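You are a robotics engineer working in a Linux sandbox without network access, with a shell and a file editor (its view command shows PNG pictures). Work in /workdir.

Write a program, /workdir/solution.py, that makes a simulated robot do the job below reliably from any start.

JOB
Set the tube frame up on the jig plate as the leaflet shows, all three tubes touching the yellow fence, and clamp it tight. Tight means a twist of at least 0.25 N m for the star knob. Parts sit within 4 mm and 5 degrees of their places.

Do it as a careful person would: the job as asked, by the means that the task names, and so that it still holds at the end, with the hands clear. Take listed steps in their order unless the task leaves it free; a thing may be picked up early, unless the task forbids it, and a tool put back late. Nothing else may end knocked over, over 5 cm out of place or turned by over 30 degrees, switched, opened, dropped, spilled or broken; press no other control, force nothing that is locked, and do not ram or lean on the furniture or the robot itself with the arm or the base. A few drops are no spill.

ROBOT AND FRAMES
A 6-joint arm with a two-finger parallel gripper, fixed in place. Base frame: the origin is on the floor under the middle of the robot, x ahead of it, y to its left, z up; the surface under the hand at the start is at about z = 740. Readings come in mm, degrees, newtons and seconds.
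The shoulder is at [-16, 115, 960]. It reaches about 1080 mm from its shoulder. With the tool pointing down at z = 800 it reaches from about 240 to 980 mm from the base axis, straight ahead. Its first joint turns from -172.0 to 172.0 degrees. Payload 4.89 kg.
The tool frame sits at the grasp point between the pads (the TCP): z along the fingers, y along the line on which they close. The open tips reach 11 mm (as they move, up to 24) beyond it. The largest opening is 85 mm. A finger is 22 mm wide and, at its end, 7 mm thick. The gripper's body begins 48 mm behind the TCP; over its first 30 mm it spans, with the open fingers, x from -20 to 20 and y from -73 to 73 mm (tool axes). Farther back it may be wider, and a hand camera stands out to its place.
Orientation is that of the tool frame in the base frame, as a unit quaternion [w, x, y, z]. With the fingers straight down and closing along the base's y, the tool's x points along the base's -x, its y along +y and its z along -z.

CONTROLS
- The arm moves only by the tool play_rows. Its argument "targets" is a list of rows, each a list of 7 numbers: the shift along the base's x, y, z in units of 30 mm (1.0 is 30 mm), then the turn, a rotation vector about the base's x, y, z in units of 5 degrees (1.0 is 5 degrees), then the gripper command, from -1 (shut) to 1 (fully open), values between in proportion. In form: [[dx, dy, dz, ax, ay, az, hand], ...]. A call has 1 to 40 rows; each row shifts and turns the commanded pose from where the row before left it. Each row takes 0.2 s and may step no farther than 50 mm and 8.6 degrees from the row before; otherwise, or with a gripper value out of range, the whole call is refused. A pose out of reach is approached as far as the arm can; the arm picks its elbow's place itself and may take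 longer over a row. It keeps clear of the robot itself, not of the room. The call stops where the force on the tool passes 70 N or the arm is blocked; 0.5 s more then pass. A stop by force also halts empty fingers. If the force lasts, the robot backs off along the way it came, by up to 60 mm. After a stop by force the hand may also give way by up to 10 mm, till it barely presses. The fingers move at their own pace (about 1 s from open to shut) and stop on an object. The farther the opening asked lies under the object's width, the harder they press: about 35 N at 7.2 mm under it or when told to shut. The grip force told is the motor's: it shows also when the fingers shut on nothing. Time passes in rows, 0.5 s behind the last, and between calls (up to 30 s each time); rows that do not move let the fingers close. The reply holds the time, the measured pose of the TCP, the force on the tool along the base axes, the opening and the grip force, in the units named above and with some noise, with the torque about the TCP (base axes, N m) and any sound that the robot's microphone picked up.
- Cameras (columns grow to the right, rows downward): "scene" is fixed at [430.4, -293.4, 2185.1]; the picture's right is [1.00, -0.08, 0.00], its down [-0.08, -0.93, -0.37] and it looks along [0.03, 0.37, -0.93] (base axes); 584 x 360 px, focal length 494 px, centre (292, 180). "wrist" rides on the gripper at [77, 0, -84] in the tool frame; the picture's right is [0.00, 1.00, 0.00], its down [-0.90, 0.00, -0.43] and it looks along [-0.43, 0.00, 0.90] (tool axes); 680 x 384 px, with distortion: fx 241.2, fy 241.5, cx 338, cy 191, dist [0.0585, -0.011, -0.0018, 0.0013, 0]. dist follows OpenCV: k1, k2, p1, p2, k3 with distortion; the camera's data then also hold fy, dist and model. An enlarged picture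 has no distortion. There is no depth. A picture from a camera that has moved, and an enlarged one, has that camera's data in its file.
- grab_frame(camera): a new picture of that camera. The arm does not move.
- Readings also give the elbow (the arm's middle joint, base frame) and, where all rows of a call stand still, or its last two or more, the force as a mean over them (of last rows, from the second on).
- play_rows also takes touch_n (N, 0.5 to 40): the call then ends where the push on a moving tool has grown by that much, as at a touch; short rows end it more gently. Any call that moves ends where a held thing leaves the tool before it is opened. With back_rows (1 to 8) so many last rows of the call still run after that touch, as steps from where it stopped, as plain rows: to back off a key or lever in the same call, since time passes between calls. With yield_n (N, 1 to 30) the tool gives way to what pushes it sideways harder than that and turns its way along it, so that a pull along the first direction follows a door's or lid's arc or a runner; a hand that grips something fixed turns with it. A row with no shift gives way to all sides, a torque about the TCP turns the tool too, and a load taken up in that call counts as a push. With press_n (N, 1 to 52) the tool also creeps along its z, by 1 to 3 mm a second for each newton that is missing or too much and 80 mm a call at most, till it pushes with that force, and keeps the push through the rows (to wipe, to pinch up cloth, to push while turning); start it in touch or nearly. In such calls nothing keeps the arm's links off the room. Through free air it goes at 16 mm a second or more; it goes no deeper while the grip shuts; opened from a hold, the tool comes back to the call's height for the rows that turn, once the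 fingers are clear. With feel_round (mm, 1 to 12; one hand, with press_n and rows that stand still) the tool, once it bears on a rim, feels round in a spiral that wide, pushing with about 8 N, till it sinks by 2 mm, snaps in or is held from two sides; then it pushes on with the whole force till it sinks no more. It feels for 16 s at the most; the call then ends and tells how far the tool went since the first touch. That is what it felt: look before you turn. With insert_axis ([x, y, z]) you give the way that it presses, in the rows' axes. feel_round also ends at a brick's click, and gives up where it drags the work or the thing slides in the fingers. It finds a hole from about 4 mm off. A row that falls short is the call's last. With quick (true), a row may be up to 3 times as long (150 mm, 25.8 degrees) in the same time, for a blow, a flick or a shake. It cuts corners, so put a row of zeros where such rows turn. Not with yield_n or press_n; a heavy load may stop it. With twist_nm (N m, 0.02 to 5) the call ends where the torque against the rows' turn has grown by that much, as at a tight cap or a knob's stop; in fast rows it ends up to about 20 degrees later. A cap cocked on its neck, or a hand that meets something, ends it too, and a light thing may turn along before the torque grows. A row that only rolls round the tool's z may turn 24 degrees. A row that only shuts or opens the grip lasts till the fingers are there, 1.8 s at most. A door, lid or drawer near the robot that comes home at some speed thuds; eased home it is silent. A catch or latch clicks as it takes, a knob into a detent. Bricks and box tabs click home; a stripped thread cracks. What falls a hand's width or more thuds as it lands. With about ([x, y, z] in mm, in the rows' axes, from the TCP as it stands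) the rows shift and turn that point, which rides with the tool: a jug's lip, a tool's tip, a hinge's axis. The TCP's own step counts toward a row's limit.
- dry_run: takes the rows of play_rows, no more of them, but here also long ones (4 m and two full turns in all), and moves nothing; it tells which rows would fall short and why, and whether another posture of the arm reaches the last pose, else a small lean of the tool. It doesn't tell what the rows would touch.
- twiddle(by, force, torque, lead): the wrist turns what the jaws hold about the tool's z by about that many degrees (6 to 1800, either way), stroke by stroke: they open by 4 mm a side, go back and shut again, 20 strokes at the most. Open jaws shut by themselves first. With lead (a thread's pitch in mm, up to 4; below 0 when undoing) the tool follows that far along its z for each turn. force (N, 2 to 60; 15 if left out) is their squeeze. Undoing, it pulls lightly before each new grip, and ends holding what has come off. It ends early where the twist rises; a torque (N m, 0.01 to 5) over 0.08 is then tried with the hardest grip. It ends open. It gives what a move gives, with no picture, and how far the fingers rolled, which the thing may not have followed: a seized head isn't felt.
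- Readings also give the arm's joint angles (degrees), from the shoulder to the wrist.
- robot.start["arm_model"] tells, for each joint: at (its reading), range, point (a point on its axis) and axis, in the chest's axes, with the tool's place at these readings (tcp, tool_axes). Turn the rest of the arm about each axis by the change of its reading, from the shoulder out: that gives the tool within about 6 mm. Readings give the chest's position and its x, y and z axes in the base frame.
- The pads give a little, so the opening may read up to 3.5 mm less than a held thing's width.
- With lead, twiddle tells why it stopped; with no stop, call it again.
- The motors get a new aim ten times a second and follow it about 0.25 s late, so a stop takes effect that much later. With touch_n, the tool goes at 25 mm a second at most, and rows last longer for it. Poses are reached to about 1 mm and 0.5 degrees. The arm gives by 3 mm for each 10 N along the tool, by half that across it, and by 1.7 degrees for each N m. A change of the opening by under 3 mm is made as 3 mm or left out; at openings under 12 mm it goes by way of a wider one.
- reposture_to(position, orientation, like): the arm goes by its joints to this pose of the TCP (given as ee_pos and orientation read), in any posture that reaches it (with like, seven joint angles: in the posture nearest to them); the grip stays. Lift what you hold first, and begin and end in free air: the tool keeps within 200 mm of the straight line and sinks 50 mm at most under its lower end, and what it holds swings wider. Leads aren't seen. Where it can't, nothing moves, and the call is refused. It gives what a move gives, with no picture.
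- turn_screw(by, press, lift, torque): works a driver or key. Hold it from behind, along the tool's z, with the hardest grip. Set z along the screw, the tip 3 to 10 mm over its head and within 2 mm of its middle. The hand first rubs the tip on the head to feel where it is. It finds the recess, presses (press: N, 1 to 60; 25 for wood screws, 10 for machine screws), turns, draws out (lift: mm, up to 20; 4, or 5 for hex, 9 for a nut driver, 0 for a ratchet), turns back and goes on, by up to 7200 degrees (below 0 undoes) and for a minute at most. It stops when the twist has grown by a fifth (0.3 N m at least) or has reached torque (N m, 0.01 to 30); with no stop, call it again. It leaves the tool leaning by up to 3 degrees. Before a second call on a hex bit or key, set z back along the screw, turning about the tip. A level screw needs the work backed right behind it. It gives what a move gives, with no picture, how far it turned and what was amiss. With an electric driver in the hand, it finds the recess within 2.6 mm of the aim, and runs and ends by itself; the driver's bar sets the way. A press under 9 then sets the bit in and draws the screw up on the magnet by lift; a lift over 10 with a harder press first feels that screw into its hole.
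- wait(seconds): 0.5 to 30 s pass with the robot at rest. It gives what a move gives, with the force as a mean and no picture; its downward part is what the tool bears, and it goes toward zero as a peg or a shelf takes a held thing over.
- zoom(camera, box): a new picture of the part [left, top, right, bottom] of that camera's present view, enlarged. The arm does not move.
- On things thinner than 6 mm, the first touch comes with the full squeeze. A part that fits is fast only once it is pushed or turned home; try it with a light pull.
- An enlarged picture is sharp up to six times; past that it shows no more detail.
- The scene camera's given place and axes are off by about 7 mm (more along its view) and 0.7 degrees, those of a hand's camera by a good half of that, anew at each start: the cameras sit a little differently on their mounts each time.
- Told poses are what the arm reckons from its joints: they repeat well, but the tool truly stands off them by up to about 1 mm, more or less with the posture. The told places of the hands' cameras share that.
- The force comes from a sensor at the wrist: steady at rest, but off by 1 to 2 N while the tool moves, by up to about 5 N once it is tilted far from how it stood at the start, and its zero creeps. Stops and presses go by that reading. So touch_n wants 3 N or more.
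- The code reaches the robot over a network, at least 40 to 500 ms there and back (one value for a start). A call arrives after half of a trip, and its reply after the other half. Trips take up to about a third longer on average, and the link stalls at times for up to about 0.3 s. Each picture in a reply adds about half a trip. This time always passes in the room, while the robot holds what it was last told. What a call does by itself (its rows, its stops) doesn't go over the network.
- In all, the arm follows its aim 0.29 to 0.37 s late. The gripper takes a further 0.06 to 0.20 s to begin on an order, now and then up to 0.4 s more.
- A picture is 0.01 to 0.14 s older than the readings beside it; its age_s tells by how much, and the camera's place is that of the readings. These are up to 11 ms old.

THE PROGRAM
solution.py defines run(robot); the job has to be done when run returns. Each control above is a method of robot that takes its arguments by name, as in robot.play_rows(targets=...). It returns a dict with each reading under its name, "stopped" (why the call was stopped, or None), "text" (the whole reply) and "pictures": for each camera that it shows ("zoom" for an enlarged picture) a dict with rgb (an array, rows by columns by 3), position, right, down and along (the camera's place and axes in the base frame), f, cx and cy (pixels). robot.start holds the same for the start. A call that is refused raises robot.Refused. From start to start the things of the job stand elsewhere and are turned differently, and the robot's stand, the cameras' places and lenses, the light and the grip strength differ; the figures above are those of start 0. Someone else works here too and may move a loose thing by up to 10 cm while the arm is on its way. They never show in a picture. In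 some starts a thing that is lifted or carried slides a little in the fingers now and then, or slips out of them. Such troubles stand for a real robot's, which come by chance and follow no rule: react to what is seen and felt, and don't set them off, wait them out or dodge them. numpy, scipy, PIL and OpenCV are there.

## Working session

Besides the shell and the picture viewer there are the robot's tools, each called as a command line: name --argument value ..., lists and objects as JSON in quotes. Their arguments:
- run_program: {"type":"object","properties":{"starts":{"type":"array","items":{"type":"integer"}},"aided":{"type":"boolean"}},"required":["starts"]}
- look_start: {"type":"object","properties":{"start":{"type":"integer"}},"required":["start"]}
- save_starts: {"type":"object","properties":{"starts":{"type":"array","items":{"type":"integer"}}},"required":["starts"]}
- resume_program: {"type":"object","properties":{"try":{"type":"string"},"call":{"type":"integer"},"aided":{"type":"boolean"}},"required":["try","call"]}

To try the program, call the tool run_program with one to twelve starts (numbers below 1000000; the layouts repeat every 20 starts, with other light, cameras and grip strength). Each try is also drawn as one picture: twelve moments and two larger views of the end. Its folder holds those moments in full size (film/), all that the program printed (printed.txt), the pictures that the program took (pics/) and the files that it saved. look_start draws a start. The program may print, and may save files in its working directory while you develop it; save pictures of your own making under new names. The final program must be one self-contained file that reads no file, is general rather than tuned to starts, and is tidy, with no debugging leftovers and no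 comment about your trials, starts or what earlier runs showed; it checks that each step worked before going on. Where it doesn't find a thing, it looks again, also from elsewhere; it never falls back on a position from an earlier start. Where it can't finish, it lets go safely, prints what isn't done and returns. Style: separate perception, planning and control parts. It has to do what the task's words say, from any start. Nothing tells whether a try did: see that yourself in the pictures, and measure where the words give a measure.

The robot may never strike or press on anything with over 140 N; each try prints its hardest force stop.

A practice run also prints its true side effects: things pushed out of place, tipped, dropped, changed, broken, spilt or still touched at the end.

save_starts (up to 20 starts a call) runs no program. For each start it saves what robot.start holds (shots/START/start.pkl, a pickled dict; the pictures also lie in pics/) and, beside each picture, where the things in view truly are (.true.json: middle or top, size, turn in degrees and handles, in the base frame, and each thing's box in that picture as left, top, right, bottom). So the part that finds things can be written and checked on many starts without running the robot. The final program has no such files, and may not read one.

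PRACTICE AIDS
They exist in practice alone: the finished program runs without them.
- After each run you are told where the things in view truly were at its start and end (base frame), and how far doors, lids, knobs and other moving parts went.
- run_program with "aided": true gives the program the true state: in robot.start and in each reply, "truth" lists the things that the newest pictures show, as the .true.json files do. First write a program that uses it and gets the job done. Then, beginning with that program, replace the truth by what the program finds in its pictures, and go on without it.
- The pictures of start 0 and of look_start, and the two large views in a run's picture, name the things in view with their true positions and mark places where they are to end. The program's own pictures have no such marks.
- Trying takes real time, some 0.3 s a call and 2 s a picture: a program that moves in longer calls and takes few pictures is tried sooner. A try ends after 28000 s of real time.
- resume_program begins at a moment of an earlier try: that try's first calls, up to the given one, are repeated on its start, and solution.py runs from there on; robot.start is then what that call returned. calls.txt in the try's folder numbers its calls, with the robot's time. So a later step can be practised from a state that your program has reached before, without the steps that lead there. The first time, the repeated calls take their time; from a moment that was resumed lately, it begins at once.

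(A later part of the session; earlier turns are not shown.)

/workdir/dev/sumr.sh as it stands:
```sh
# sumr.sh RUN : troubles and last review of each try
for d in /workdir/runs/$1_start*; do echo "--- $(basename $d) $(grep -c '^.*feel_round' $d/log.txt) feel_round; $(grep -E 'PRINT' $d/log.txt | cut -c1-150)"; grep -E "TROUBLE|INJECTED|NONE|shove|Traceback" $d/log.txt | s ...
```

run_program --starts '[66,76,77,78,79,80,81,82,83,84,85,86]'

```text
start 66: the program ran to its end; ended at 771 s after 280 calls; force stops 0; side effects: none; picture: runs/024_start66/film.png
truly, at the start (base frame, mm): stop pin middle [718.0, 130.0, 759.0], turned -69.0 degrees; stop pin middle [764.0, 512.0, 759.0], turned 70.0 degrees; stop pin middle [846.0, 383.0, 759.0], turned 180.0 degrees; stop pin middle [910.0, 409.0, 759.0], turned -108.0 degrees; long square tube middle [608.0, 598.0, 755.0], turned -170.0 degrees; long square tube middle [408.0, 677.0, 755.0], turned -43.0 degrees; short square tube middle [310.0, 543.0, 755.0], turned 112.0 degrees; clamp bar middle [859.0, 145.0, 747.0], turned -141.0 degrees; star knob middle [922.0, 295.0, 755.0], turned 149.0 degrees
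truly, at the end (base frame, mm): stop pin middle [566.0, 289.0, 769.0], turned -37.0 degrees; stop pin middle [707.0, 432.0, 769.0], turned 75.0 degrees; stop pin middle [637.0, 502.0, 769.0], turned -169.0 degrees; stop pin middle [495.0, 361.0, 769.0], turned -89.0 degrees; long square tube middle [644.0, 456.0, 779.0], turned 135.0 degrees; long square tube middle [541.0, 353.0, 779.0], turned 135.0 degrees; short square tube middle [532.0, 464.0, 779.0], turned 45.0 degrees; clamp bar middle [619.0, 379.0, 801.0], turned -45.0 degrees; star knob middle [619.0, 378.0, 823.0], turned 107.0 degrees
The frame is set up and clamped.

start 76: the program ran to its end; ended at 772 s after 274 calls; force stops 0; side effects: none; picture: runs/024_start76/film.png
truly, at the start (base frame, mm): stop pin middle [1002.0, 188.0, 759.0], turned 23.0 degrees; stop pin middle [857.0, 421.0, 759.0], turned -146.0 degrees; stop pin middle [711.0, 295.0, 759.0], turned 55.0 degrees; stop pin middle [803.0, 488.0, 759.0], turned -168.0 degrees; long square tube middle [506.0, 579.0, 755.0], turned 51.0 degrees; long square tube middle [434.0, 634.0, 755.0], turned 64.0 degrees; short square tube middle [277.0, 664.0, 755.0], turned 122.0 degrees; clamp bar middle [856.0, 169.0, 747.0], turned -52.0 degrees; star knob middle [589.0, 236.0, 755.0], turned -134.0 degrees
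truly, at the end (base frame, mm): stop pin middle [530.0, 396.0, 769.0], turned 49.0 degrees; stop pin middle [672.0, 537.0, 769.0], turned -132.0 degrees; stop pin middle [600.0, 325.0, 769.0], turned 56.0 degrees; stop pin middle [742.0, 467.0, 769.0], turned -161.0 degrees; long square tube middle [679.0, 491.0, 779.0], turned -45.0 degrees; long square tube middle [577.0, 388.0, 779.0], turned -45.0 degrees; short square tube middle [568.0, 500.0, 779.0], turned 45.0 degrees; clamp bar middle [655.0, 413.0, 801.0], turned -45.0 degrees; star knob middle [654.0, 414.0, 823.0], turned -131.0 degrees
The frame is set up and clamped.

start 77: the program ran to its end; ended at 907 s after 310 calls; force stops 0; side effects: none; picture: runs/024_start77/film.png
truly, at the start (base frame, mm): stop pin middle [590.0, 42.0, 759.0], turned 38.0 degrees; stop pin middle [819.0, 326.0, 759.0], turned -6.0 degrees; stop pin middle [744.0, 387.0, 759.0], turned -87.0 degrees; stop pin middle [584.0, 472.0, 759.0], turned 1.0 degrees; long square tube middle [419.0, 559.0, 755.0], turned -122.0 degrees; long square tube middle [313.0, 588.0, 755.0], turned 37.0 degrees; short square tube middle [362.0, 742.0, 755.0], turned -150.0 degrees; clamp bar middle [695.0, 110.0, 747.0], turned 143.0 degrees; star knob middle [856.0, 146.0, 755.0], turned 111.0 degrees
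truly, at the end (base frame, mm): stop pin middle [459.0, 255.0, 769.0], turned 57.0 degrees; stop pin middle [388.0, 325.0, 769.0], turned -148.0 degrees; stop pin middle [601.0, 396.0, 769.0], turned -82.0 degrees; stop pin middle [531.0, 467.0, 769.0], turned -9.0 degrees; long square tube middle [538.0, 421.0, 779.0], turned 135.0 degrees; long square tube middle [435.0, 317.0, 779.0], turned -45.0 degrees; short square tube middle [427.0, 430.0, 779.0], turned -135.0 degrees; clamp bar middle [513.0, 343.0, 801.0], turned 135.0 degrees; star knob middle [513.0, 343.0, 823.0], turned 109.0 degrees
The frame is set up and clamped.

start 78: the program ran to its end; ended at 876 s after 326 calls; force stops 0; side effects: none; picture: runs/024_start78/film.png
truly, at the start (base frame, mm): stop pin middle [573.0, 59.0, 759.0], turned -137.0 degrees; stop pin middle [694.0, 4.0, 759.0], turned -116.0 degrees; stop pin middle [619.0, -28.0, 759.0], turned 32.0 degrees; stop pin middle [485.0, 104.0, 759.0], turned 34.0 degrees; long square tube middle [347.0, 366.0, 755.0], turned 39.0 degrees; long square tube middle [283.0, 413.0, 755.0], turned 56.0 degrees; short square tube middle [198.0, 530.0, 755.0], turned -33.0 degrees; clamp bar middle [860.0, 41.0, 747.0], turned -162.0 degrees; star knob middle [790.0, -66.0, 755.0], turned 6.0 degrees; leaflet middle [756.0, 455.0, 873.0], turned -61.0 degrees
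truly, at the end (base frame, mm): stop pin middle [495.0, 148.0, 769.0], turned -102.0 degrees; stop pin middle [637.0, 290.0, 769.0], turned -170.0 degrees; stop pin middle [424.0, 219.0, 769.0], turned 78.0 degrees; stop pin middle [566.0, 361.0, 769.0], turned 32.0 degrees; long square tube middle [470.0, 211.0, 779.0], turned -45.0 degrees; long square tube middle [573.0, 315.0, 779.0], turned -45.0 degrees; short square tube middle [462.0, 324.0, 779.0], turned -135.0 degrees; clamp bar middle [549.0, 237.0, 801.0], turned -45.0 degrees; star knob middle [548.0, 237.0, 823.0], turned -32.0 degrees; leaflet middle [756.0, 455.0, 873.0], turned -61.0 degrees
The frame is set up and clamped.

start 79: the program ran to its end; ended at 799 s after 280 calls; force stops 0; side effects: none; picture: runs/024_start79/film.png
truly, at the start (base frame, mm): stop pin middle [680.0, 265.0, 759.0], turned 27.0 degrees; stop pin middle [493.0, 141.0, 759.0], turned -67.0 degrees; stop pin middle [907.0, 119.0, 759.0], turned 115.0 degrees; stop pin middle [612.0, 62.0, 759.0], turned 110.0 degrees; long square tube middle [461.0, 548.0, 755.0], turned 38.0 degrees; long square tube middle [310.0, 494.0, 755.0], turned 47.0 degrees; short square tube middle [181.0, 487.0, 755.0], turned 23.0 degrees; clamp bar middle [764.0, 121.0, 747.0], turned 140.0 degrees; star knob middle [703.0, -38.0, 755.0], turned 146.0 degrees
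truly, at the end (base frame, mm): stop pin middle [637.0, 361.0, 769.0], turned 32.0 degrees; stop pin middle [495.0, 219.0, 769.0], turned -65.0 degrees; stop pin middle [566.0, 432.0, 769.0], turned 149.0 degrees; stop pin middle [424.0, 290.0, 769.0], turned 60.0 degrees; long square tube middle [573.0, 386.0, 779.0], turned -45.0 degrees; long square tube middle [470.0, 282.0, 779.0], turned -45.0 degrees; short square tube middle [462.0, 394.0, 779.0], turned 45.0 degrees; clamp bar middle [549.0, 308.0, 801.0], turned 135.0 degrees; star knob middle [548.0, 308.0, 823.0], turned 154.0 degrees; leaflet middle [773.0, 459.0, 873.0], turned -54.0 degrees
The frame is set up and clamped.

start 80: the program ran to its end; ended at 754 s after 278 calls; force stops 0; side effects: none; picture: runs/024_start80/film.png
truly, at the start (base frame, mm): stop pin middle [685.0, 338.0, 759.0], turned 86.0 degrees; stop pin middle [890.0, 190.0, 759.0], turned -139.0 degrees; stop pin middle [531.0, 5.0, 759.0], turned 137.0 degrees; stop pin middle [727.0, 54.0, 759.0], turned -31.0 degrees; long square tube middle [278.0, 616.0, 755.0], turned 35.0 degrees; long square tube middle [356.0, 430.0, 755.0], turned 33.0 degrees; short square tube middle [504.0, 452.0, 755.0], turned 48.0 degrees; clamp bar middle [805.0, -52.0, 747.0], turned 118.0 degrees; star knob middle [630.0, -73.0, 755.0], turned -168.0 degrees
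truly, at the end (base frame, mm): stop pin middle [636.0, 291.0, 769.0], turned 79.0 degrees; stop pin middle [566.0, 361.0, 769.0], turned -120.0 degrees; stop pin middle [494.0, 149.0, 769.0], turned 147.0 degrees; stop pin middle [424.0, 219.0, 769.0], turned -11.0 degrees; long square tube middle [573.0, 315.0, 779.0], turned -45.0 degrees; long square tube middle [470.0, 211.0, 779.0], turned -45.0 degrees; short square tube middle [462.0, 323.0, 779.0], turned 45.0 degrees; clamp bar middle [547.0, 237.0, 801.0], turned 135.0 degrees; star knob middle [548.0, 237.0, 823.0], turned -147.0 degrees
The frame is set up and clamped.

start 81: the program ran to its end; ended at 894 s after 341 calls; force stops 0; side effects: none; picture: runs/024_start81/film.png
truly, at the start (base frame, mm): stop pin middle [669.0, 222.0, 765.0], turned -60.0 degrees; stop pin middle [854.0, 108.0, 759.0], turned -13.0 degrees; stop pin middle [837.0, 339.0, 759.0], turned -119.0 degrees; stop pin middle [787.0, 113.0, 759.0], turned 22.0 degrees; long square tube middle [452.0, 618.0, 755.0], turned -134.0 degrees; long square tube middle [421.0, 690.0, 755.0], turned 52.0 degrees; short square tube middle [256.0, 707.0, 755.0], turned -140.0 degrees; clamp bar middle [756.0, 400.0, 747.0], turned 137.0 degrees; star knob middle [719.0, 166.0, 755.0], turned -8.0 degrees
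truly, at the end (base frame, mm): stop pin middle [636.0, 573.0, 769.0], turned -39.0 degrees; stop pin middle [495.0, 431.0, 769.0], turned 18.0 degrees; stop pin middle [707.0, 502.0, 769.0], turned -46.0 degrees; stop pin middle [565.0, 360.0, 769.0], turned 45.0 degrees; long square tube middle [541.0, 424.0, 779.0], turned 135.0 degrees; long square tube middle [644.0, 527.0, 779.0], turned -45.0 degrees; short square tube middle [533.0, 536.0, 779.0], turned -135.0 degrees; clamp bar middle [618.0, 449.0, 801.0], turned 135.0 degrees; star knob middle [619.0, 449.0, 823.0], turned -11.0 degrees
The frame is set up and clamped.

start 82: the program ran to its end; ended at 874 s after 328 calls; force stops 0; side effects: none; picture: runs/024_start82/film.png
truly, at the start (base frame, mm): stop pin middle [546.0, 34.0, 759.0], turned 150.0 degrees; stop pin middle [364.0, 210.0, 759.0], turned 179.0 degrees; stop pin middle [918.0, -52.0, 759.0], turned 96.0 degrees; stop pin middle [773.0, -13.0, 759.0], turned -114.0 degrees; long square tube middle [303.0, 348.0, 755.0], turned 53.0 degrees; long square tube middle [360.0, 515.0, 755.0], turned -47.0 degrees; short square tube middle [223.0, 437.0, 755.0], turned 52.0 degrees; clamp bar middle [895.0, 159.0, 747.0], turned 69.0 degrees; star knob middle [756.0, 69.0, 755.0], turned -59.0 degrees
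truly, at the end (base frame, mm): stop pin middle [495.0, 148.0, 769.0], turned 160.0 degrees; stop pin middle [424.0, 219.0, 769.0], turned 162.0 degrees; stop pin middle [566.0, 361.0, 769.0], turned 148.0 degrees; stop pin middle [637.0, 290.0, 769.0], turned -84.0 degrees; long square tube middle [470.0, 212.0, 779.0], turned -45.0 degrees; long square tube middle [573.0, 315.0, 779.0], turned 135.0 degrees; short square tube middle [462.0, 323.0, 779.0], turned 45.0 degrees; clamp bar middle [548.0, 238.0, 801.0], turned 135.0 degrees; star knob middle [548.0, 237.0, 823.0], turned -88.0 degrees
The frame is set up and clamped.

start 83: the program ran to its end; ended at 940 s after 345 calls; force stops 0; side effects: none; picture: runs/024_start83/film.png
truly, at the start (base frame, mm): stop pin middle [293.0, 323.0, 759.0], turned 38.0 degrees; stop pin middle [634.0, 427.0, 759.0], turned -96.0 degrees; stop pin middle [673.0, 54.0, 759.0], turned 53.0 degrees; stop pin middle [527.0, 565.0, 759.0], turned -87.0 degrees; long square tube middle [107.0, 614.0, 755.0], turned -148.0 degrees; long square tube middle [308.0, 600.0, 755.0], turned -124.0 degrees; short square tube middle [262.0, 776.0, 755.0], turned 118.0 degrees; clamp bar middle [622.0, 126.0, 747.0], turned 121.0 degrees; star knob middle [380.0, 271.0, 755.0], turned -43.0 degrees
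truly, at the end (base frame, mm): stop pin middle [318.0, 396.0, 769.0], turned 56.0 degrees; stop pin middle [530.0, 467.0, 769.0], turned -87.0 degrees; stop pin middle [388.0, 325.0, 769.0], turned 84.0 degrees; stop pin middle [460.0, 538.0, 769.0], turned -76.0 degrees; long square tube middle [364.0, 388.0, 779.0], turned 135.0 degrees; long square tube middle [467.0, 491.0, 779.0], turned 135.0 degrees; short square tube middle [356.0, 501.0, 779.0], turned 45.0 degrees; clamp bar middle [442.0, 413.0, 801.0], turned 135.0 degrees; star knob middle [442.0, 414.0, 823.0], turned -74.0 degrees
The frame is set up and clamped.

start 84: the program ran to its end; ended at 831 s after 280 calls; force stops 0; side effects: none; picture: runs/024_start84/film.png
truly, at the start (base frame, mm): stop pin middle [457.0, 257.0, 759.0], turned -179.0 degrees; stop pin middle [946.0, 184.0, 759.0], turned -42.0 degrees; stop pin middle [744.0, 422.0, 759.0], turned 162.0 degrees; stop pin middle [936.0, 23.0, 759.0], turned -32.0 degrees; long square tube middle [424.0, 622.0, 755.0], turned 47.0 degrees; long square tube middle [465.0, 570.0, 755.0], turned -128.0 degrees; short square tube middle [312.0, 667.0, 755.0], turned -86.0 degrees; clamp bar middle [821.0, 139.0, 747.0], turned -35.0 degrees; star knob middle [910.0, 305.0, 755.0], turned 20.0 degrees
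truly, at the end (base frame, mm): stop pin middle [495.0, 290.0, 769.0], turned 165.0 degrees; stop pin middle [566.0, 219.0, 769.0], turned -25.0 degrees; stop pin middle [707.0, 361.0, 769.0], turned 153.0 degrees; stop pin middle [637.0, 432.0, 769.0], turned 1.0 degrees; long square tube middle [541.0, 282.0, 779.0], turned -45.0 degrees; long square tube middle [644.0, 385.0, 779.0], turned 135.0 degrees; short square tube middle [533.0, 394.0, 779.0], turned -135.0 degrees; clamp bar middle [618.0, 308.0, 801.0], turned -45.0 degrees; star knob middle [619.0, 308.0, 823.0], turned -27.0 degrees
The frame is set up and clamped.

start 85: the program ran to its end; ended at 925 s after 349 calls; force stops 0; side effects: none; picture: runs/024_start85/film.png
truly, at the start (base frame, mm): stop pin middle [784.0, 177.0, 752.0], turned -134.0 degrees; stop pin middle [632.0, 200.0, 759.0], turned 76.0 degrees; stop pin middle [880.0, 425.0, 759.0], turned 143.0 degrees; stop pin middle [904.0, 71.0, 759.0], turned 81.0 degrees; long square tube middle [549.0, 613.0, 755.0], turned -137.0 degrees; long square tube middle [378.0, 602.0, 755.0], turned 59.0 degrees; short square tube middle [493.0, 753.0, 755.0], turned -28.0 degrees; clamp bar middle [878.0, 284.0, 747.0], turned -51.0 degrees; star knob middle [818.0, 100.0, 755.0], turned -134.0 degrees
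truly, at the end (base frame, mm): stop pin middle [530.0, 396.0, 769.0], turned 13.0 degrees; stop pin middle [600.0, 325.0, 769.0], turned 79.0 degrees; stop pin middle [672.0, 537.0, 769.0], turned 9.0 degrees; stop pin middle [743.0, 467.0, 769.0], turned 122.0 degrees; long square tube middle [679.0, 491.0, 779.0], turned 135.0 degrees; long square tube middle [576.0, 388.0, 779.0], turned -45.0 degrees; short square tube middle [569.0, 501.0, 779.0], turned 45.0 degrees; clamp bar middle [654.0, 414.0, 801.0], turned -45.0 degrees; star knob middle [654.0, 414.0, 823.0], turned -130.0 degrees
The frame is set up and clamped.

start 86: the program ran to its end; ended at 999 s after 383 calls; force stops 0; side effects: none; picture: runs/024_start86/film.png
truly, at the start (base frame, mm): stop pin middle [718.0, 130.0, 759.0], turned -69.0 degrees; stop pin middle [764.0, 512.0, 759.0], turned 70.0 degrees; stop pin middle [846.0, 383.0, 759.0], turned 180.0 degrees; stop pin middle [910.0, 409.0, 759.0], turned -108.0 degrees; long square tube middle [608.0, 598.0, 755.0], turned -170.0 degrees; long square tube middle [408.0, 677.0, 755.0], turned -43.0 degrees; short square tube middle [310.0, 543.0, 755.0], turned 112.0 degrees; clamp bar middle [859.0, 145.0, 747.0], turned -141.0 degrees; star knob middle [922.0, 295.0, 755.0], turned 149.0 degrees
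truly, at the end (base frame, mm): stop pin middle [566.0, 289.0, 769.0], turned -35.0 degrees; stop pin middle [707.0, 432.0, 769.0], turned 79.0 degrees; stop pin middle [636.0, 503.0, 769.0], turned -163.0 degrees; stop pin middle [495.0, 360.0, 769.0], turned -89.0 degrees; long square tube middle [644.0, 456.0, 779.0], turned 135.0 degrees; long square tube middle [541.0, 353.0, 779.0], turned 135.0 degrees; short square tube middle [533.0, 465.0, 779.0], turned 45.0 degrees; clamp bar middle [619.0, 378.0, 801.0], turned -45.0 degrees; star knob middle [619.0, 378.0, 823.0], turned 110.0 degrees
The frame is set up and clamped.
```

```bash
cd /workdir/dev; sh sumr.sh 024
```

```text
--- 024_start66 3 feel_round; [770] PRINT The frame is set up and clamped.
--- 024_start76 1 feel_round; [772] PRINT The frame is set up and clamped.
--- 024_start77 2 feel_round; [907] PRINT The frame is set up and clamped.
[214] TROUBLE the stop pin is not where it should be. | - width 41.1 [229.1, 205.5, 56.4]
--- 024_start78 4 feel_round; [876] PRINT The frame is set up and clamped.
[131] TROUBLE in row 29: slip stop pin width 0.0 [176.5, 64.8, 53.9]
--- 024_start79 3 feel_round; [799] PRINT The frame is set up and clamped.
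--- 024_start80 2 feel_round; [754] PRINT The frame is set up and clamped.
--- 024_start81 5 feel_round; [894] PRINT The frame is set up and clamped.
[561] shove [25. 26.  0.]
--- 024_start82 4 feel_round; [874] PRINT The frame is set up and clamped.
[179] TROUBLE in row 4: slip stop pin width 0.0 [336.0, -17.6, 52.5]
[383] TROUBLE in row 20: slip long tube width 0.0 [-151.3, 67.9, 56.7]
[636] inspect NONE for star knob [265.8, 28.1, -0.5]
--- 024_start83 2 feel_round; [940] PRINT The frame is set up and clamped.
[176] TROUBLE in row 4: slip stop pin width 0.0 [127.2, 146.3, 52.5]
[446] TROUBLE in row 14: slip short tube width 0.0 [-214.9, 46.7, 73.8]
--- 024_start84 3 feel_round; [831] PRINT The frame is set up and clamped.
--- 024_start85 3 feel_round; [925] PRINT The frame is set up and clamped.
[113] TROUBLE the stop pin is not where it should be. | - width 40.8 [150.1, 164.5, 57.9]
--- 024_start86 3 feel_round; [999] PRINT The frame is set up and clamped.
[196] TROUBLE in row 28: slip stop pin width 0.0 [-7.7, 148.7, 55.6]
[270] TROUBLE in row 16: slip stop pin width 0.0 [127.7, 170.3, 56.5]
[436] TROUBLE in row 6: slip long tube width 0.0 [-311.4, 40.9, 47.2]
[663] TROUBLE in row 4: slip clamp bar width 0.0 [334.9, 5.3, 38.6]
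```

```bash
cd /workdir/dev; cat mk.sh; wc -l p*.py; cat p0_head.py p1_view.py
```

```text
cd /workdir/dev
cat p0_head.py p1_view.py p2_parts.py p3_plan.py p3b_plan.py p4_arm.py p5_job.py > core.py
if [ "$1" = final ]; then cp core.py ../solution.py; else cat core.py dev_tail.py > ../solution.py; fi
cd ..; python3 -c "import solution"
   359 p0_head.py
   211 p1_view.py
   584 p2_parts.py
    61 p3_plan.py
   426 p3b_plan.py
   180 p4_arm.py
   466 p5_job.py
  2287 total
"""Set a tube frame up on a jig plate and clamp it.

The leaflet's steps: four stop pins into the plate, two long tubes against pins and
fence, the short tube between them along the fence, the clamp bar over the stud, the
star knob screwed down on it.

Parts of this file: geometry, perception, planning, control, the job.
Lengths are in mm, angles in degrees, forces in N.  The jig frame has its origin at the
foot of the stud, x away from the fence, z up.
"""
from dataclasses import dataclass, replace
from functools import lru_cache
from itertools import islice, product
from typing import Callable

import cv2
import numpy as np
from scipy import ndimage
from scipy.optimize import least_squares
from scipy.sparse.csgraph import dijkstra
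from scipy.spatial.distance import cdist
from scipy.spatial.transform import Rotation

# ======================================================================================
# Geometry
# ======================================================================================

TABLE_Z_GUESS = 740.0
PLATE_HEIGHT = 24.0
PLATE_X, PLATE_Y = (-160.0, 110.0), (-125.0, 125.0)
FENCE_X, FENCE_Y, FENCE_HEIGHT = (-157.0, -137.0), (-110.0, 110.0), 12.0
HOLE_RADIUS = 8.0
HOLES = np.array([[x, y, 0.0] for x in (-75, -25, 25, 75) for y in (-100, -50, 0, 50, 100)])
STUD_HEIGHT = 56.0
RACK_X, RACK_Y, RACK_HEIGHT = (167.0, 213.0), (-115.0, 115.0), 22.0
BENCH_X, BENCH_Y = (-660.0, 620.0), (-300.0, 420.0)
LEAFLET_WIDTH, LEAFLET_LEAN = 420.0, 30.0
WOOD_COLOUR = np.array([1.2, 1.0, 0.735])

PIN_RADIUS, PIN_HEAD, PIN_SHANK = 12.5, 24.0, 14.0
TUBE_SIDE, LONG_TUBE_LENGTH, SHORT_TUBE_LENGTH = 30.0, 200.0, 113.0
BAR_LENGTH, BAR_WIDTH, BAR_HEIGHT = 170.0, 25.0, 14.0
KNOB_FLATS, KNOB_STAR, KNOB_HUB = 37.0, 15.0, 16.0
THREAD_PITCH = 1.5

CAMERA_IN_TOOL = np.array([77.0, 0.0, -84.0])
FORWARD, LEFT, UP = np.eye(3)
NOUGHT = np.zeros(3)


def rotation(vector):
    """The matrix of a rotation vector."""
    return cv2.Rodrigues(np.radians(np.asarray(vector, float)))[0]


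def turn(axis, degrees):
    """The matrix of a rotation about a unit vector."""
    return rotation(axis * degrees)


def rotation_vector(matrix):
    return Rotation.from_matrix(matrix).as_rotvec(degrees=True)


def wrap(angle, period=360.0):
    return (angle + period / 2) % period - period / 2


def bearing(vector):
    return float(np.degrees(np.arctan2(vector[1], vector[0])))


def heading(yaw):
    return np.array([np.cos(np.radians(yaw)), np.sin(np.radians(yaw)), 0.0])


def ring(count):
    """Unit vectors round the z axis."""
    angles = np.linspace(0, 2 * np.pi, count, endpoint=False)
    return np.stack([np.cos(angles), np.sin(angles), np.zeros(count)], axis=1)


def tool_down(yaw, lean=0.0):
    """Tool axes, fingers down, camera on the side opposite to `yaw`.

    A positive lean swings the fingers towards the camera's side.
    """
    return turn(UP, yaw) @ np.diag([-1.0, 1.0, -1.0]) @ turn(LEFT, lean)


@dataclass
class Pose:
    """A rigid placement: position p and axes R (columns)."""
    p: np.ndarray
    R: np.ndarray

    @staticmethod
    def flat(position, yaw=0.0):
        return Pose(np.array(position, float), turn(UP, yaw))

    @property
    def yaw(self):
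        return bearing(self.R[:, 0])

    def apply(self, points):
        return np.asarray(points, float) @ self.R.T + self.p

    def local(self, points):
        return (np.asarray(points, float) - self.p) @ self.R

    def inverse(self):
        return Pose(-self.R.T @ self.p, self.R.T)

    def shifted(self, shift):
        return Pose(self.p + shift, self.R)

    def __matmul__(self, other):
        return Pose(self.apply(other.p), self.R @ other.R)


def distance(one, other):
    return float(np.linalg.norm(one.p - other.p))


def angle_between(one, other):
    """The angle between two unit vectors."""
    return float(np.degrees(np.arccos(np.clip(one @ other, -1, 1))))


@dataclass
class Solid:
    """A box whose edges along z are rounded off: a cylinder if it has no flats."""
    pose: Pose
    half: np.ndarray
    radius: float = 0.0

    @staticmethod
    def box(x, y, z):
        spans = np.array([x, y, z], float)
        return Solid(Pose.flat(spans.mean(axis=1)), np.abs(spans[:, 1] - spans[:, 0]) / 2)

    @staticmethod
    def cylinder(radius, z):
        return Solid(Pose.flat([0, 0, np.mean(z)]), np.array([0, 0, abs(z[1] - z[0]) / 2]), radius)

    def placed(self, pose):
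        return Solid(pose @ self.pose, self.half, self.radius)

    def grown(self, margins):
        return Solid(self.pose, self.half + margins, self.radius)

    def distance(self, points):
        """Signed distance from the surface, negative inside."""
        q = np.abs(self.pose.local(points)) - self.half
        x, y, top = q[..., 0], q[..., 1], q[..., 2]
        side = np.hypot(np.maximum(x, 0), np.maximum(y, 0)) + np.minimum(np.maximum(x, y), 0) - self.radius
        return np.hypot(np.maximum(side, 0), np.maximum(top, 0)) + np.minimum(np.maximum(side, top), 0)

    def skin(self, spacing):
        """Points all over the surface."""
        reach = self.half + [self.radius, self.radius, 0]
        grid = np.array(list(product(*(np.linspace(-r, r, int(np.ceil(2 * r / spacing)) + 1) for r in reach))))
        grid = grid[np.any(np.isclose(np.abs(grid), reach), axis=1)]
        if self.radius:
            grid[:, :2] *= np.minimum(1, self.radius / np.maximum(np.hypot(grid[:, 0], grid[:, 1]), 1e-6))[:, None]
        return self.pose.apply(grid)


def clearance(points, solids):
    """Each point's distance from the nearest solid."""
    return np.min([solid.distance(points) for solid in solids] or [np.full(points.shape[:-1], np.inf)], axis=0)


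def tip_reach(opening):
    """How far the finger tips reach beyond the TCP."""
    return float(np.interp(opening, [0, 25, 37, 45, 55, 70, 85], [24, 23.8, 23, 22, 20.2, 16.5, 11]))


def finger_solids(opening):
    """Pads, their backs and the knuckles, in the tool frame."""
    tip, face = tip_reach(opening), opening / 2
    return [Solid.box((-half_width, half_width), (side * (face + inner), side * (face + outer)), (tip - top, tip - bottom))
            for half_width, inner, outer, bottom, top in ((11, 0, 7, 0, 38), (8, 7, 13.2, 6, 43), (14, 0, 13, 38, 62),
                                                          (11, 13, 33, 44, 62))
            for side in (-1, 1)]


def palm_solids():
    """Linkage, housing, camera and wrist flange, in the tool frame."""
    return [Solid.box((-19, 19), (-70, 70), (-95, -46)), Solid.box((-55, 0), (-20, 20), (-122, -84)),
            Solid.box((30, 100), (-20, 20), (-125, -82)), Solid.cylinder(42, (-200, -90))]


def jig_solids():
    """Plate, fence, stud and pin rack, in the jig frame."""
    table = -PLATE_HEIGHT
    return [Solid.box(PLATE_X, PLATE_Y, (table, 0)), Solid.box(FENCE_X, FENCE_Y, (0, FENCE_HEIGHT)),
            Solid.cylinder(10, (0, 8)), Solid.cylinder(5, (0, STUD_HEIGHT)),
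            Solid.box(RACK_X, RACK_Y, (table, table + RACK_HEIGHT)), Solid.box((178, 202), (-138, 138), (table, table + 6))]


def leaflet_solids():
    """The leaning board and its prop; the origin is the middle of its lower edge, y points behind it."""
    x = (-LEAFLET_WIDTH / 2 - 3, LEAFLET_WIDTH / 2 + 3)
    board = Solid.box(x, (0, 25), (0, 310)).placed(Pose(NOUGHT, turn(FORWARD, -LEAFLET_LEAN)))
    return [board, Solid.box(x, (40, 195), (0, 65)), Solid.box(x, (90, 190), (0, 150)), Solid.box(x, (140, 180), (0, 240))]


@dataclass(eq=False)
class Shape:
    """A kind of part, centred on the piece of it that is gripped.

    `hulls` are the corners of the convex pieces whose outline stands out in a picture.  `tint`
    combines the colour channels so that the part is brighter than what is round it; blur makes it
    look smaller there by `shrinkage` pixels.  `rests` are the ways in which it can lie (axes,
    height of its centre), the proper one first.  `size` is that of the gripped piece.
    """
    name: str
    count: int
    solids: list
    hulls: list
    tint: Callable
    shrinkage: float
    rests: list
    size: tuple
    is_round: bool = False

    @property
    def length(self):
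        return max(self.size)

    @property
    def outline_height(self):
        return self.hulls[0][:, 2].mean()


def redness(red, green, _blue):
    return red - 1.3 * green


def blueness(red, _green, blue):
    return blue - red


def steeliness(_red, _green, blue):
    return blue


def blackness(red, green, blue):
    return -0.5 * green - 1.7 * np.abs(red - 0.9 * blue) * np.sqrt(green.mean() / (green + 10))


def beam_shape(name, count, length, width, height, tint, shrinkage, outline_levels):
    hull = np.array(list(product((-length / 2, length / 2), (-width / 2, width / 2), outline_levels)))
    rests = [(np.eye(3), height / 2)] + [(turn(FORWARD, 90), width / 2)] * (width != height)
    body = Solid.box((-length / 2, length / 2), (-width / 2, width / 2), (-height / 2, height / 2))
    return Shape(name, count, [body], [hull], tint, shrinkage, rests, (length, width, height))


def pin_shape():
    half, chamfer = PIN_HEAD / 2, 2.0
    hull = np.concatenate([ring(48) * radius + UP * z for radius, z in
                           ((PIN_RADIUS, -half), (PIN_RADIUS, half - chamfer), (PIN_RADIUS - chamfer, half))])
    solids = [Solid.cylinder(PIN_RADIUS, (-half, half)), Solid.cylinder(HOLE_RADIUS, (-half - PIN_SHANK, -half))]
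    rests = [(np.eye(3), half + PIN_SHANK), (turn(LEFT, 90), PIN_RADIUS), (turn(LEFT, 180), half)]
    return Shape("stop pin", 4, solids, [hull], redness, 0.3, rests, (2 * PIN_RADIUS, 2 * PIN_RADIUS, PIN_HEAD), True)


def knob_shape():
    half = KNOB_STAR / 2
    star = ring(72) * (18.5 + 2.4 * np.cos(np.radians(6 * 5 * np.arange(72))))[:, None]
    lobes = [np.vstack([np.roll(star, 4 - 12 * k, axis=0)[:9], NOUGHT]) for k in range(6)]
    hulls = [np.concatenate([rim + UP * half, rim - UP * half]) for rim in [ring(24) * 16.4] + lobes]
    hulls.append(np.concatenate([ring(24) * 10.7 - UP * depth for depth in (half, half + KNOB_HUB)]))
    solids = [Solid.cylinder(20.5, (-half, half)), Solid.cylinder(10.7, (-half - KNOB_HUB, -half))]
    rests = [(np.eye(3), half + KNOB_HUB), (turn(LEFT, 64) @ turn(UP, 90), 19.9),
             (turn(LEFT, 90) @ turn(UP, 90), KNOB_FLATS / 2), (turn(LEFT, 180), half)]
    return Shape("star knob", 1, solids, hulls, blackness, 0.6, rests, (42.0, KNOB_FLATS, KNOB_STAR), True)


PIN = pin_shape()
KNOB = knob_shape()
LONG_TUBE = beam_shape("long tube", 2, LONG_TUBE_LENGTH, TUBE_SIDE, TUBE_SIDE, steeliness, 0.0, [TUBE_SIDE / 2])
SHORT_TUBE = beam_shape("short tube", 1, SHORT_TUBE_LENGTH, TUBE_SIDE, TUBE_SIDE, steeliness, 0.0, [TUBE_SIDE / 2])
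BAR = beam_shape("clamp bar", 1, BAR_LENGTH, BAR_WIDTH, BAR_HEIGHT, blueness, 0.0, [-BAR_HEIGHT / 2, BAR_HEIGHT / 2])
TUBES = (LONG_TUBE, SHORT_TUBE)
SHAPES = (PIN, *TUBES, BAR, KNOB)


@dataclass(eq=False)
class Part:
    """A part where it was seen; `support` (0 to 1) is the share of its outline that the pictures bear out."""
    shape: Shape
    pose: Pose
    support: float = 0.0

    @property
    def tilt(self):
        return angle_between(self.pose.R[:, 2], UP)

    def solids(self):
        return [solid.placed(self.pose) for solid in self.shape.solids]

    def blinds(self):
        """The pieces of the part that may hide some of its own outline."""
        return self.solids()[1:] if self.shape is PIN else []

    def points(self):
        return self.pose.apply(part_points(self.shape))

    def righted(self):
        """The same part; of a beam's like faces, the one that lies uppermost is taken for its top."""
        _, width, height = self.shape.size
        rolls = (0,) if self.shape.is_round else range(0, 360, 90 if width == height else 180)
        axes = max((self.pose.R @ turn(FORWARD, roll) for roll in rolls), key=lambda axes: axes[2, 2])
        return Part(self.shape, Pose(self.pose.p, axes), self.support)


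@lru_cache(maxsize=None)
def part_points(shape):
    return np.concatenate([solid.skin(7.0) for solid in shape.solids])


@dataclass(eq=False)
class Step:
    """One part of the leaflet and its place in the jig frame.

    On its way down the part may first meet something `rim` over that place.  A tube is set down
    off its place by `landing` and then pushed home; each of `pushes` is a point of its side and a
    direction.  Within `play` of its place the part counts as put on.
    """
    shape: Shape
    place: Pose
    rim: float
    landing: tuple = (0.0, 0.0, 0.0)
    pushes: tuple = ()
    play: tuple = (3.0, 3.0, 3.0)


def pin_step(x, y):
    return Step(PIN, Pose.flat([x, y, PIN_HEAD / 2]), PIN_SHANK)


def long_tube_step(side):
    y = side * (100 - PIN_RADIUS - TUBE_SIDE / 2)
    pushes = (((FENCE_X[1] + LONG_TUBE_LENGTH, y, 0), -FORWARD), ((-42, y - side * TUBE_SIDE / 2, 0), side * LEFT))
    return Step(LONG_TUBE, Pose.flat([FENCE_X[1] + LONG_TUBE_LENGTH / 2, y, TUBE_SIDE / 2]), PIN_HEAD,
                (3.0, -2.5 * side, 0.0), pushes, (7.0, 6.0, 4.0))


SHORT_TUBE_STEP = Step(SHORT_TUBE, Pose.flat([FENCE_X[1] + TUBE_SIDE / 2, 0, TUBE_SIDE / 2], 90), TUBE_SIDE,
                       (3.5, 0.0, 0.0), (((FENCE_X[1] + TUBE_SIDE, 0, 0), -FORWARD),), (7.0, 4.0, 4.0))
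BAR_STEP = Step(BAR, Pose.flat([0, 0, TUBE_SIDE + BAR_HEIGHT / 2], 90), STUD_HEIGHT - TUBE_SIDE)
KNOB_STEP = Step(KNOB, Pose.flat([0, 0, TUBE_SIDE + BAR_HEIGHT + KNOB_HUB + KNOB_STAR / 2]),
                 STUD_HEIGHT - TUBE_SIDE - BAR_HEIGHT, play=(2.5, 2.5, 12.0))
STEPS = ([pin_step(x, y) for y in (100, -100) for x in (-75, 25)]
         + [long_tube_step(1), long_tube_step(-1), SHORT_TUBE_STEP, BAR_STEP, KNOB_STEP])


# ======================================================================================
# Perception: pictures
# ======================================================================================

class View:
    """A picture and the camera that took it.

    `mount` corrects the told camera: shift and rotation vector in the camera's own axes.
    `screens` are solids that may stand in the way of the camera.  `gains` take out the colour cast.
    """

    def __init__(self, picture, mount=np.zeros(6), screens=(), gains=np.ones(3)):
        self.screens = list(screens)
        self.rgb = (picture["rgb"] * gains).astype(np.float32)
        axes = np.array([picture["right"], picture["down"], picture["along"]], float).T
        self.told = Pose(np.array(picture["position"], float), Rotation.from_matrix(axes).as_matrix())
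        self.f = float(picture["f"])
        self.centre = np.array([picture["cx"], picture["cy"]], float)
        if "dist" in picture:
            lens = np.array([[self.f, 0, self.centre[0]],
                             [0, picture.get("fy", self.f), self.centre[1]], [0, 0, 1.0]])
            ideal = lens.copy()
            ideal[1, 1] = self.f
            self.rgb = cv2.undistort(self.rgb, lens, np.array(picture["dist"], float), None, ideal)
        self.tints = {}
        self.remount(mount)

    def remount(self, mount):
        self.camera = self.told @ Pose(np.asarray(mount[:3]), rotation(mount[3:6]))

    def project(self, points):
        q = self.camera.local(points)
        return q[..., :2] / np.maximum(q[..., 2:], 1e-3) * self.f + self.centre

    def on_level(self, pixels, z):
        """Where the rays through these pixels meet the level plane at height z."""
        flat = (np.asarray(pixels, float) - self.centre) / self.f
        rays = np.concatenate([flat, np.ones(flat.shape[:-1] + (1,))], axis=-1) @ self.camera.R.T
        return self.camera.p + rays * ((z - self.camera.p[2]) / np.minimum(rays[..., 2:], -1e-3))

    def contains(self, points, border=2):
        uv = self.project(points)
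        height, width = self.rgb.shape[:2]
        return ((uv[..., 0] >= border) & (uv[..., 0] < width - border)
                & (uv[..., 1] >= border) & (uv[..., 1] < height - border))

    def read(self, pixels, image):
        """Values of a map of the picture's size at these pixels; NaN outside of it."""
        grid = np.clip(pixels, -1e4, 1e4).astype(np.float32).reshape(-1, pixels.shape[-2], 2)
        values = cv2.remap(image, grid[..., 0], grid[..., 1], cv2.INTER_LINEAR, borderValue=(np.nan,) * 4)
        return values.reshape(pixels.shape[:-1] + image.shape[2:])

    def sample(self, points, image=None):
        """Values of the picture, or of a map of its size, at 3D points."""
        return self.read(self.project(points), self.rgb if image is None else image)

    def shows(self, points, solids=()):
        """Whether each point is in the picture, with no screen and none of the solids before it."""
        shares = np.concatenate([np.linspace(0.02, 0.2, 10), np.linspace(0.24, 0.92, 18)])
        rays = points[:, None] + (self.camera.p - points)[:, None] * shares[None, :, None]
        return self.contains(points) & (clearance(rays, self.screens + list(solids)).min(axis=1) > -1.0)

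    def mm_per_pixel(self, points):
        return self.camera.local(points)[..., 2] / self.f

    def tinted(self, tint):
        """A tint's map, scaled so that the brightness of the picture does not matter."""
        if tint not in self.tints:
            self.tints[tint] = tint(*cv2.split(self.rgb)) / max(float(self.rgb.mean()), 40.0)
        return self.tints[tint]


def hsv_of(rgb):
    """Hue (degrees), saturation and value (0 to 1)."""
    hsv = cv2.cvtColor(np.nan_to_num(rgb).astype(np.float32) / 255, cv2.COLOR_RGB2HSV)
    return hsv[..., 0], hsv[..., 1], hsv[..., 2]


def blobs(mask, least):
    """Pixel coordinates (column, row) of each connected region with at least so many pixels."""
    count, labels, stats, _ = cv2.connectedComponentsWithStats(mask.astype(np.uint8))
    return [np.argwhere(labels == k)[:, ::-1].astype(float)
            for k in range(1, count) if stats[k, cv2.CC_STAT_AREA] >= least]


def bounding_rectangle(points):
    """Centre, length, width and direction of the smallest rectangle round level points."""
    centre, (a, b), angle = cv2.minAreaRect(points[:, :2].astype(np.float32))
    return np.array(centre), max(a, b), min(a, b), angle if a >= b else angle + 90


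def disc(radius):
    size = 2 * int(round(radius)) + 1
    return cv2.getStructuringElement(cv2.MORPH_ELLIPSE, (size, size))


# ======================================================================================
# Perception: the jig
# ======================================================================================

def find_jig_roughly(view, plate_z):
    """The jig frame from its yellow fence and the grey plate beside it, or None."""
    hue, saturation, value = hsv_of(view.rgb)
    yellowish = (hue > 33) & (hue < 64) & (value > 0.3)
    grey = (((saturation < 0.25) | (np.abs(hue - 215) < 45)) & (value < 0.62)).astype(np.float32)
    patch = np.stack(np.meshgrid(np.linspace(-110, 90, 12), np.linspace(-100, 100, 12), [0.0]), -1).reshape(-1, 3)
    best, best_score = None, 0.0
    for least in np.arange(0.4, 0.81, 0.05):
        yellow = cv2.morphologyEx((yellowish & (saturation > least)).astype(np.uint8), cv2.MORPH_CLOSE, disc(3))
        for pixels in blobs(yellow, 40):
            centre, length, width, direction = bounding_rectangle(view.on_level(pixels, plate_z + FENCE_HEIGHT))
            if not (180 < length < 260 and 8 < width < 45):
                continue
            sides = [Pose.flat(np.append(centre, plate_z) - np.mean(FENCE_X) * heading(yaw), yaw)
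                     for yaw in (direction + 90, direction - 90)]
            greys = [np.nan_to_num(view.sample(side.apply(patch), grey)).mean() for side in sides]
            score = max(greys) - abs(length - np.ptp(FENCE_Y)) / 100 - width / 200
            if max(greys) > max(0.6, min(greys) + 0.15) and score > best_score:
                best, best_score = sides[int(np.argmax(greys))], score
    return best


def dark_spots(view, z):
    """Centres, on the level z, of the dark spots that are about as large as a plate hole."""
    grey = view.rgb.mean(axis=2)
    dark = grey < 0.6 * cv2.medianBlur(grey.astype(np.uint8), 61)
    spots = []
    for pixels in blobs(cv2.morphologyEx(dark.astype(np.uint8), cv2.MORPH_OPEN, disc(1)), 20):
        centre, length, width, _ = bounding_rectangle(view.on_level(pixels, z))
        if 8 < width and length < 22:
            spots.append(np.append(centre, z))
    return np.array(spots).reshape(-1, 3)


def snap_to_holes(view, jig):
    """Move a rough jig frame onto the hole pattern that the view shows, or None."""
    spots = dark_spots(view, jig.p[2])
    if len(spots) < 10:
        return None
    best, best_count = None, 9
    for yaw in jig.yaw + np.arange(-8, 8.1, 2):
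        holes = Pose.flat(jig.p, yaw).apply(HOLES)
        offsets = (spots[:, None] - holes[None]).reshape(-1, 3)
        for shift in offsets[np.linalg.norm(offsets, axis=1) < 35]:
            count = np.sum(np.linalg.norm(offsets - shift, axis=1) < 7)
            if count > best_count:
                best, best_count = Pose.flat(jig.p + shift, yaw), count
    if best is None:
        return None
    distances = np.linalg.norm(spots[:, None] - best.apply(HOLES)[None], axis=2)
    spot_index, hole_index = np.nonzero(distances < 9)
    pixels = view.project(spots[spot_index])
    fit = least_squares(lambda x: (view.project(Pose.flat(x[:3], x[3]).apply(HOLES[hole_index])) - pixels).ravel(),
                        np.append(best.p, best.yaw), loss="soft_l1")
    return Pose.flat(fit.x[:3], fit.x[3])


def fit_hole(view, centre, radius=HOLE_RADIUS, reach=5.0):
    """Centre of the dark, level hole of this radius near `centre`, or None."""
    rays = ring(48)
    design = np.column_stack([rays[:, :2], np.ones(len(rays))])
    for window in (reach, 2.0, 1.3):
        radii = np.arange(radius - window, radius + window, 0.1)
        profiles = view.sample(centre + rays[:, None] * radii[None, :, None]).mean(axis=2)
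        if np.isnan(profiles).any():
            return None
        slopes = ndimage.gaussian_filter1d(profiles, 2.5, axis=1, order=1, mode="nearest")
        found = radii[slopes.argmax(axis=1)]
        solution = np.array([0.0, 0.0, radius])
        for scale in (2.0, 1.0, 0.5, 0.25, 0.25):
            weights = 1 / np.sqrt(1 + ((design @ solution - found) / scale) ** 2)
            solution = np.linalg.lstsq(design * weights[:, None], found * weights, rcond=None)[0]
        centre = centre + [solution[0], solution[1], 0.0]
    scatter = np.percentile(np.abs(design @ solution - found), 80)
    return centre if scatter < 0.5 and abs(solution[2] - radius) < 0.6 else None


def sight_holes(view, jig):
    """Jig-frame places and pixels of the plate holes that show in full."""
    places, pixels = [], []
    for hole in HOLES:
        centre = fit_hole(view, jig.apply(hole))
        if centre is not None:
            places.append(hole)
            pixels.append(view.project(centre))
    return np.array(places).reshape(-1, 3), np.array(pixels).reshape(-1, 2)


def calibrate(sightings, jig):
    """Jig frame, camera mount and residual (pixels) from (view, places, pixels) of several poses."""
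    def residuals(x):
        frame = Pose.flat(x[6:9], x[9])
        errors = [x[:3] / 10, x[3:6]]
        for view, places, pixels in sightings:
            view.remount(x[:6])
            errors.append((view.project(frame.apply(places)) - pixels).ravel())
        return np.concatenate(errors)

    fit = least_squares(residuals, np.concatenate([np.zeros(6), jig.p, [jig.yaw]]), loss="soft_l1", f_scale=0.4)
    error = float(np.median(np.abs(residuals(fit.x)[6:])))
    return Pose.flat(fit.x[6:9], fit.x[9]), fit.x[:6], error


def white_balance(views, jig):
    """Gains of the colour channels that give the wooden top beside the jig its usual colour."""
    points = np.array(list(product(range(-300, 301, 10), range(-190, 171, 10), [-PLATE_HEIGHT])), float)
    points = jig.apply(points[clearance(points, jig_solids()) > 25])
    colours = np.vstack([view.sample(points) for view in views]) + 1
    return WOOD_COLOUR / np.nanmedian(colours / colours[:, 1:2], axis=0)
```

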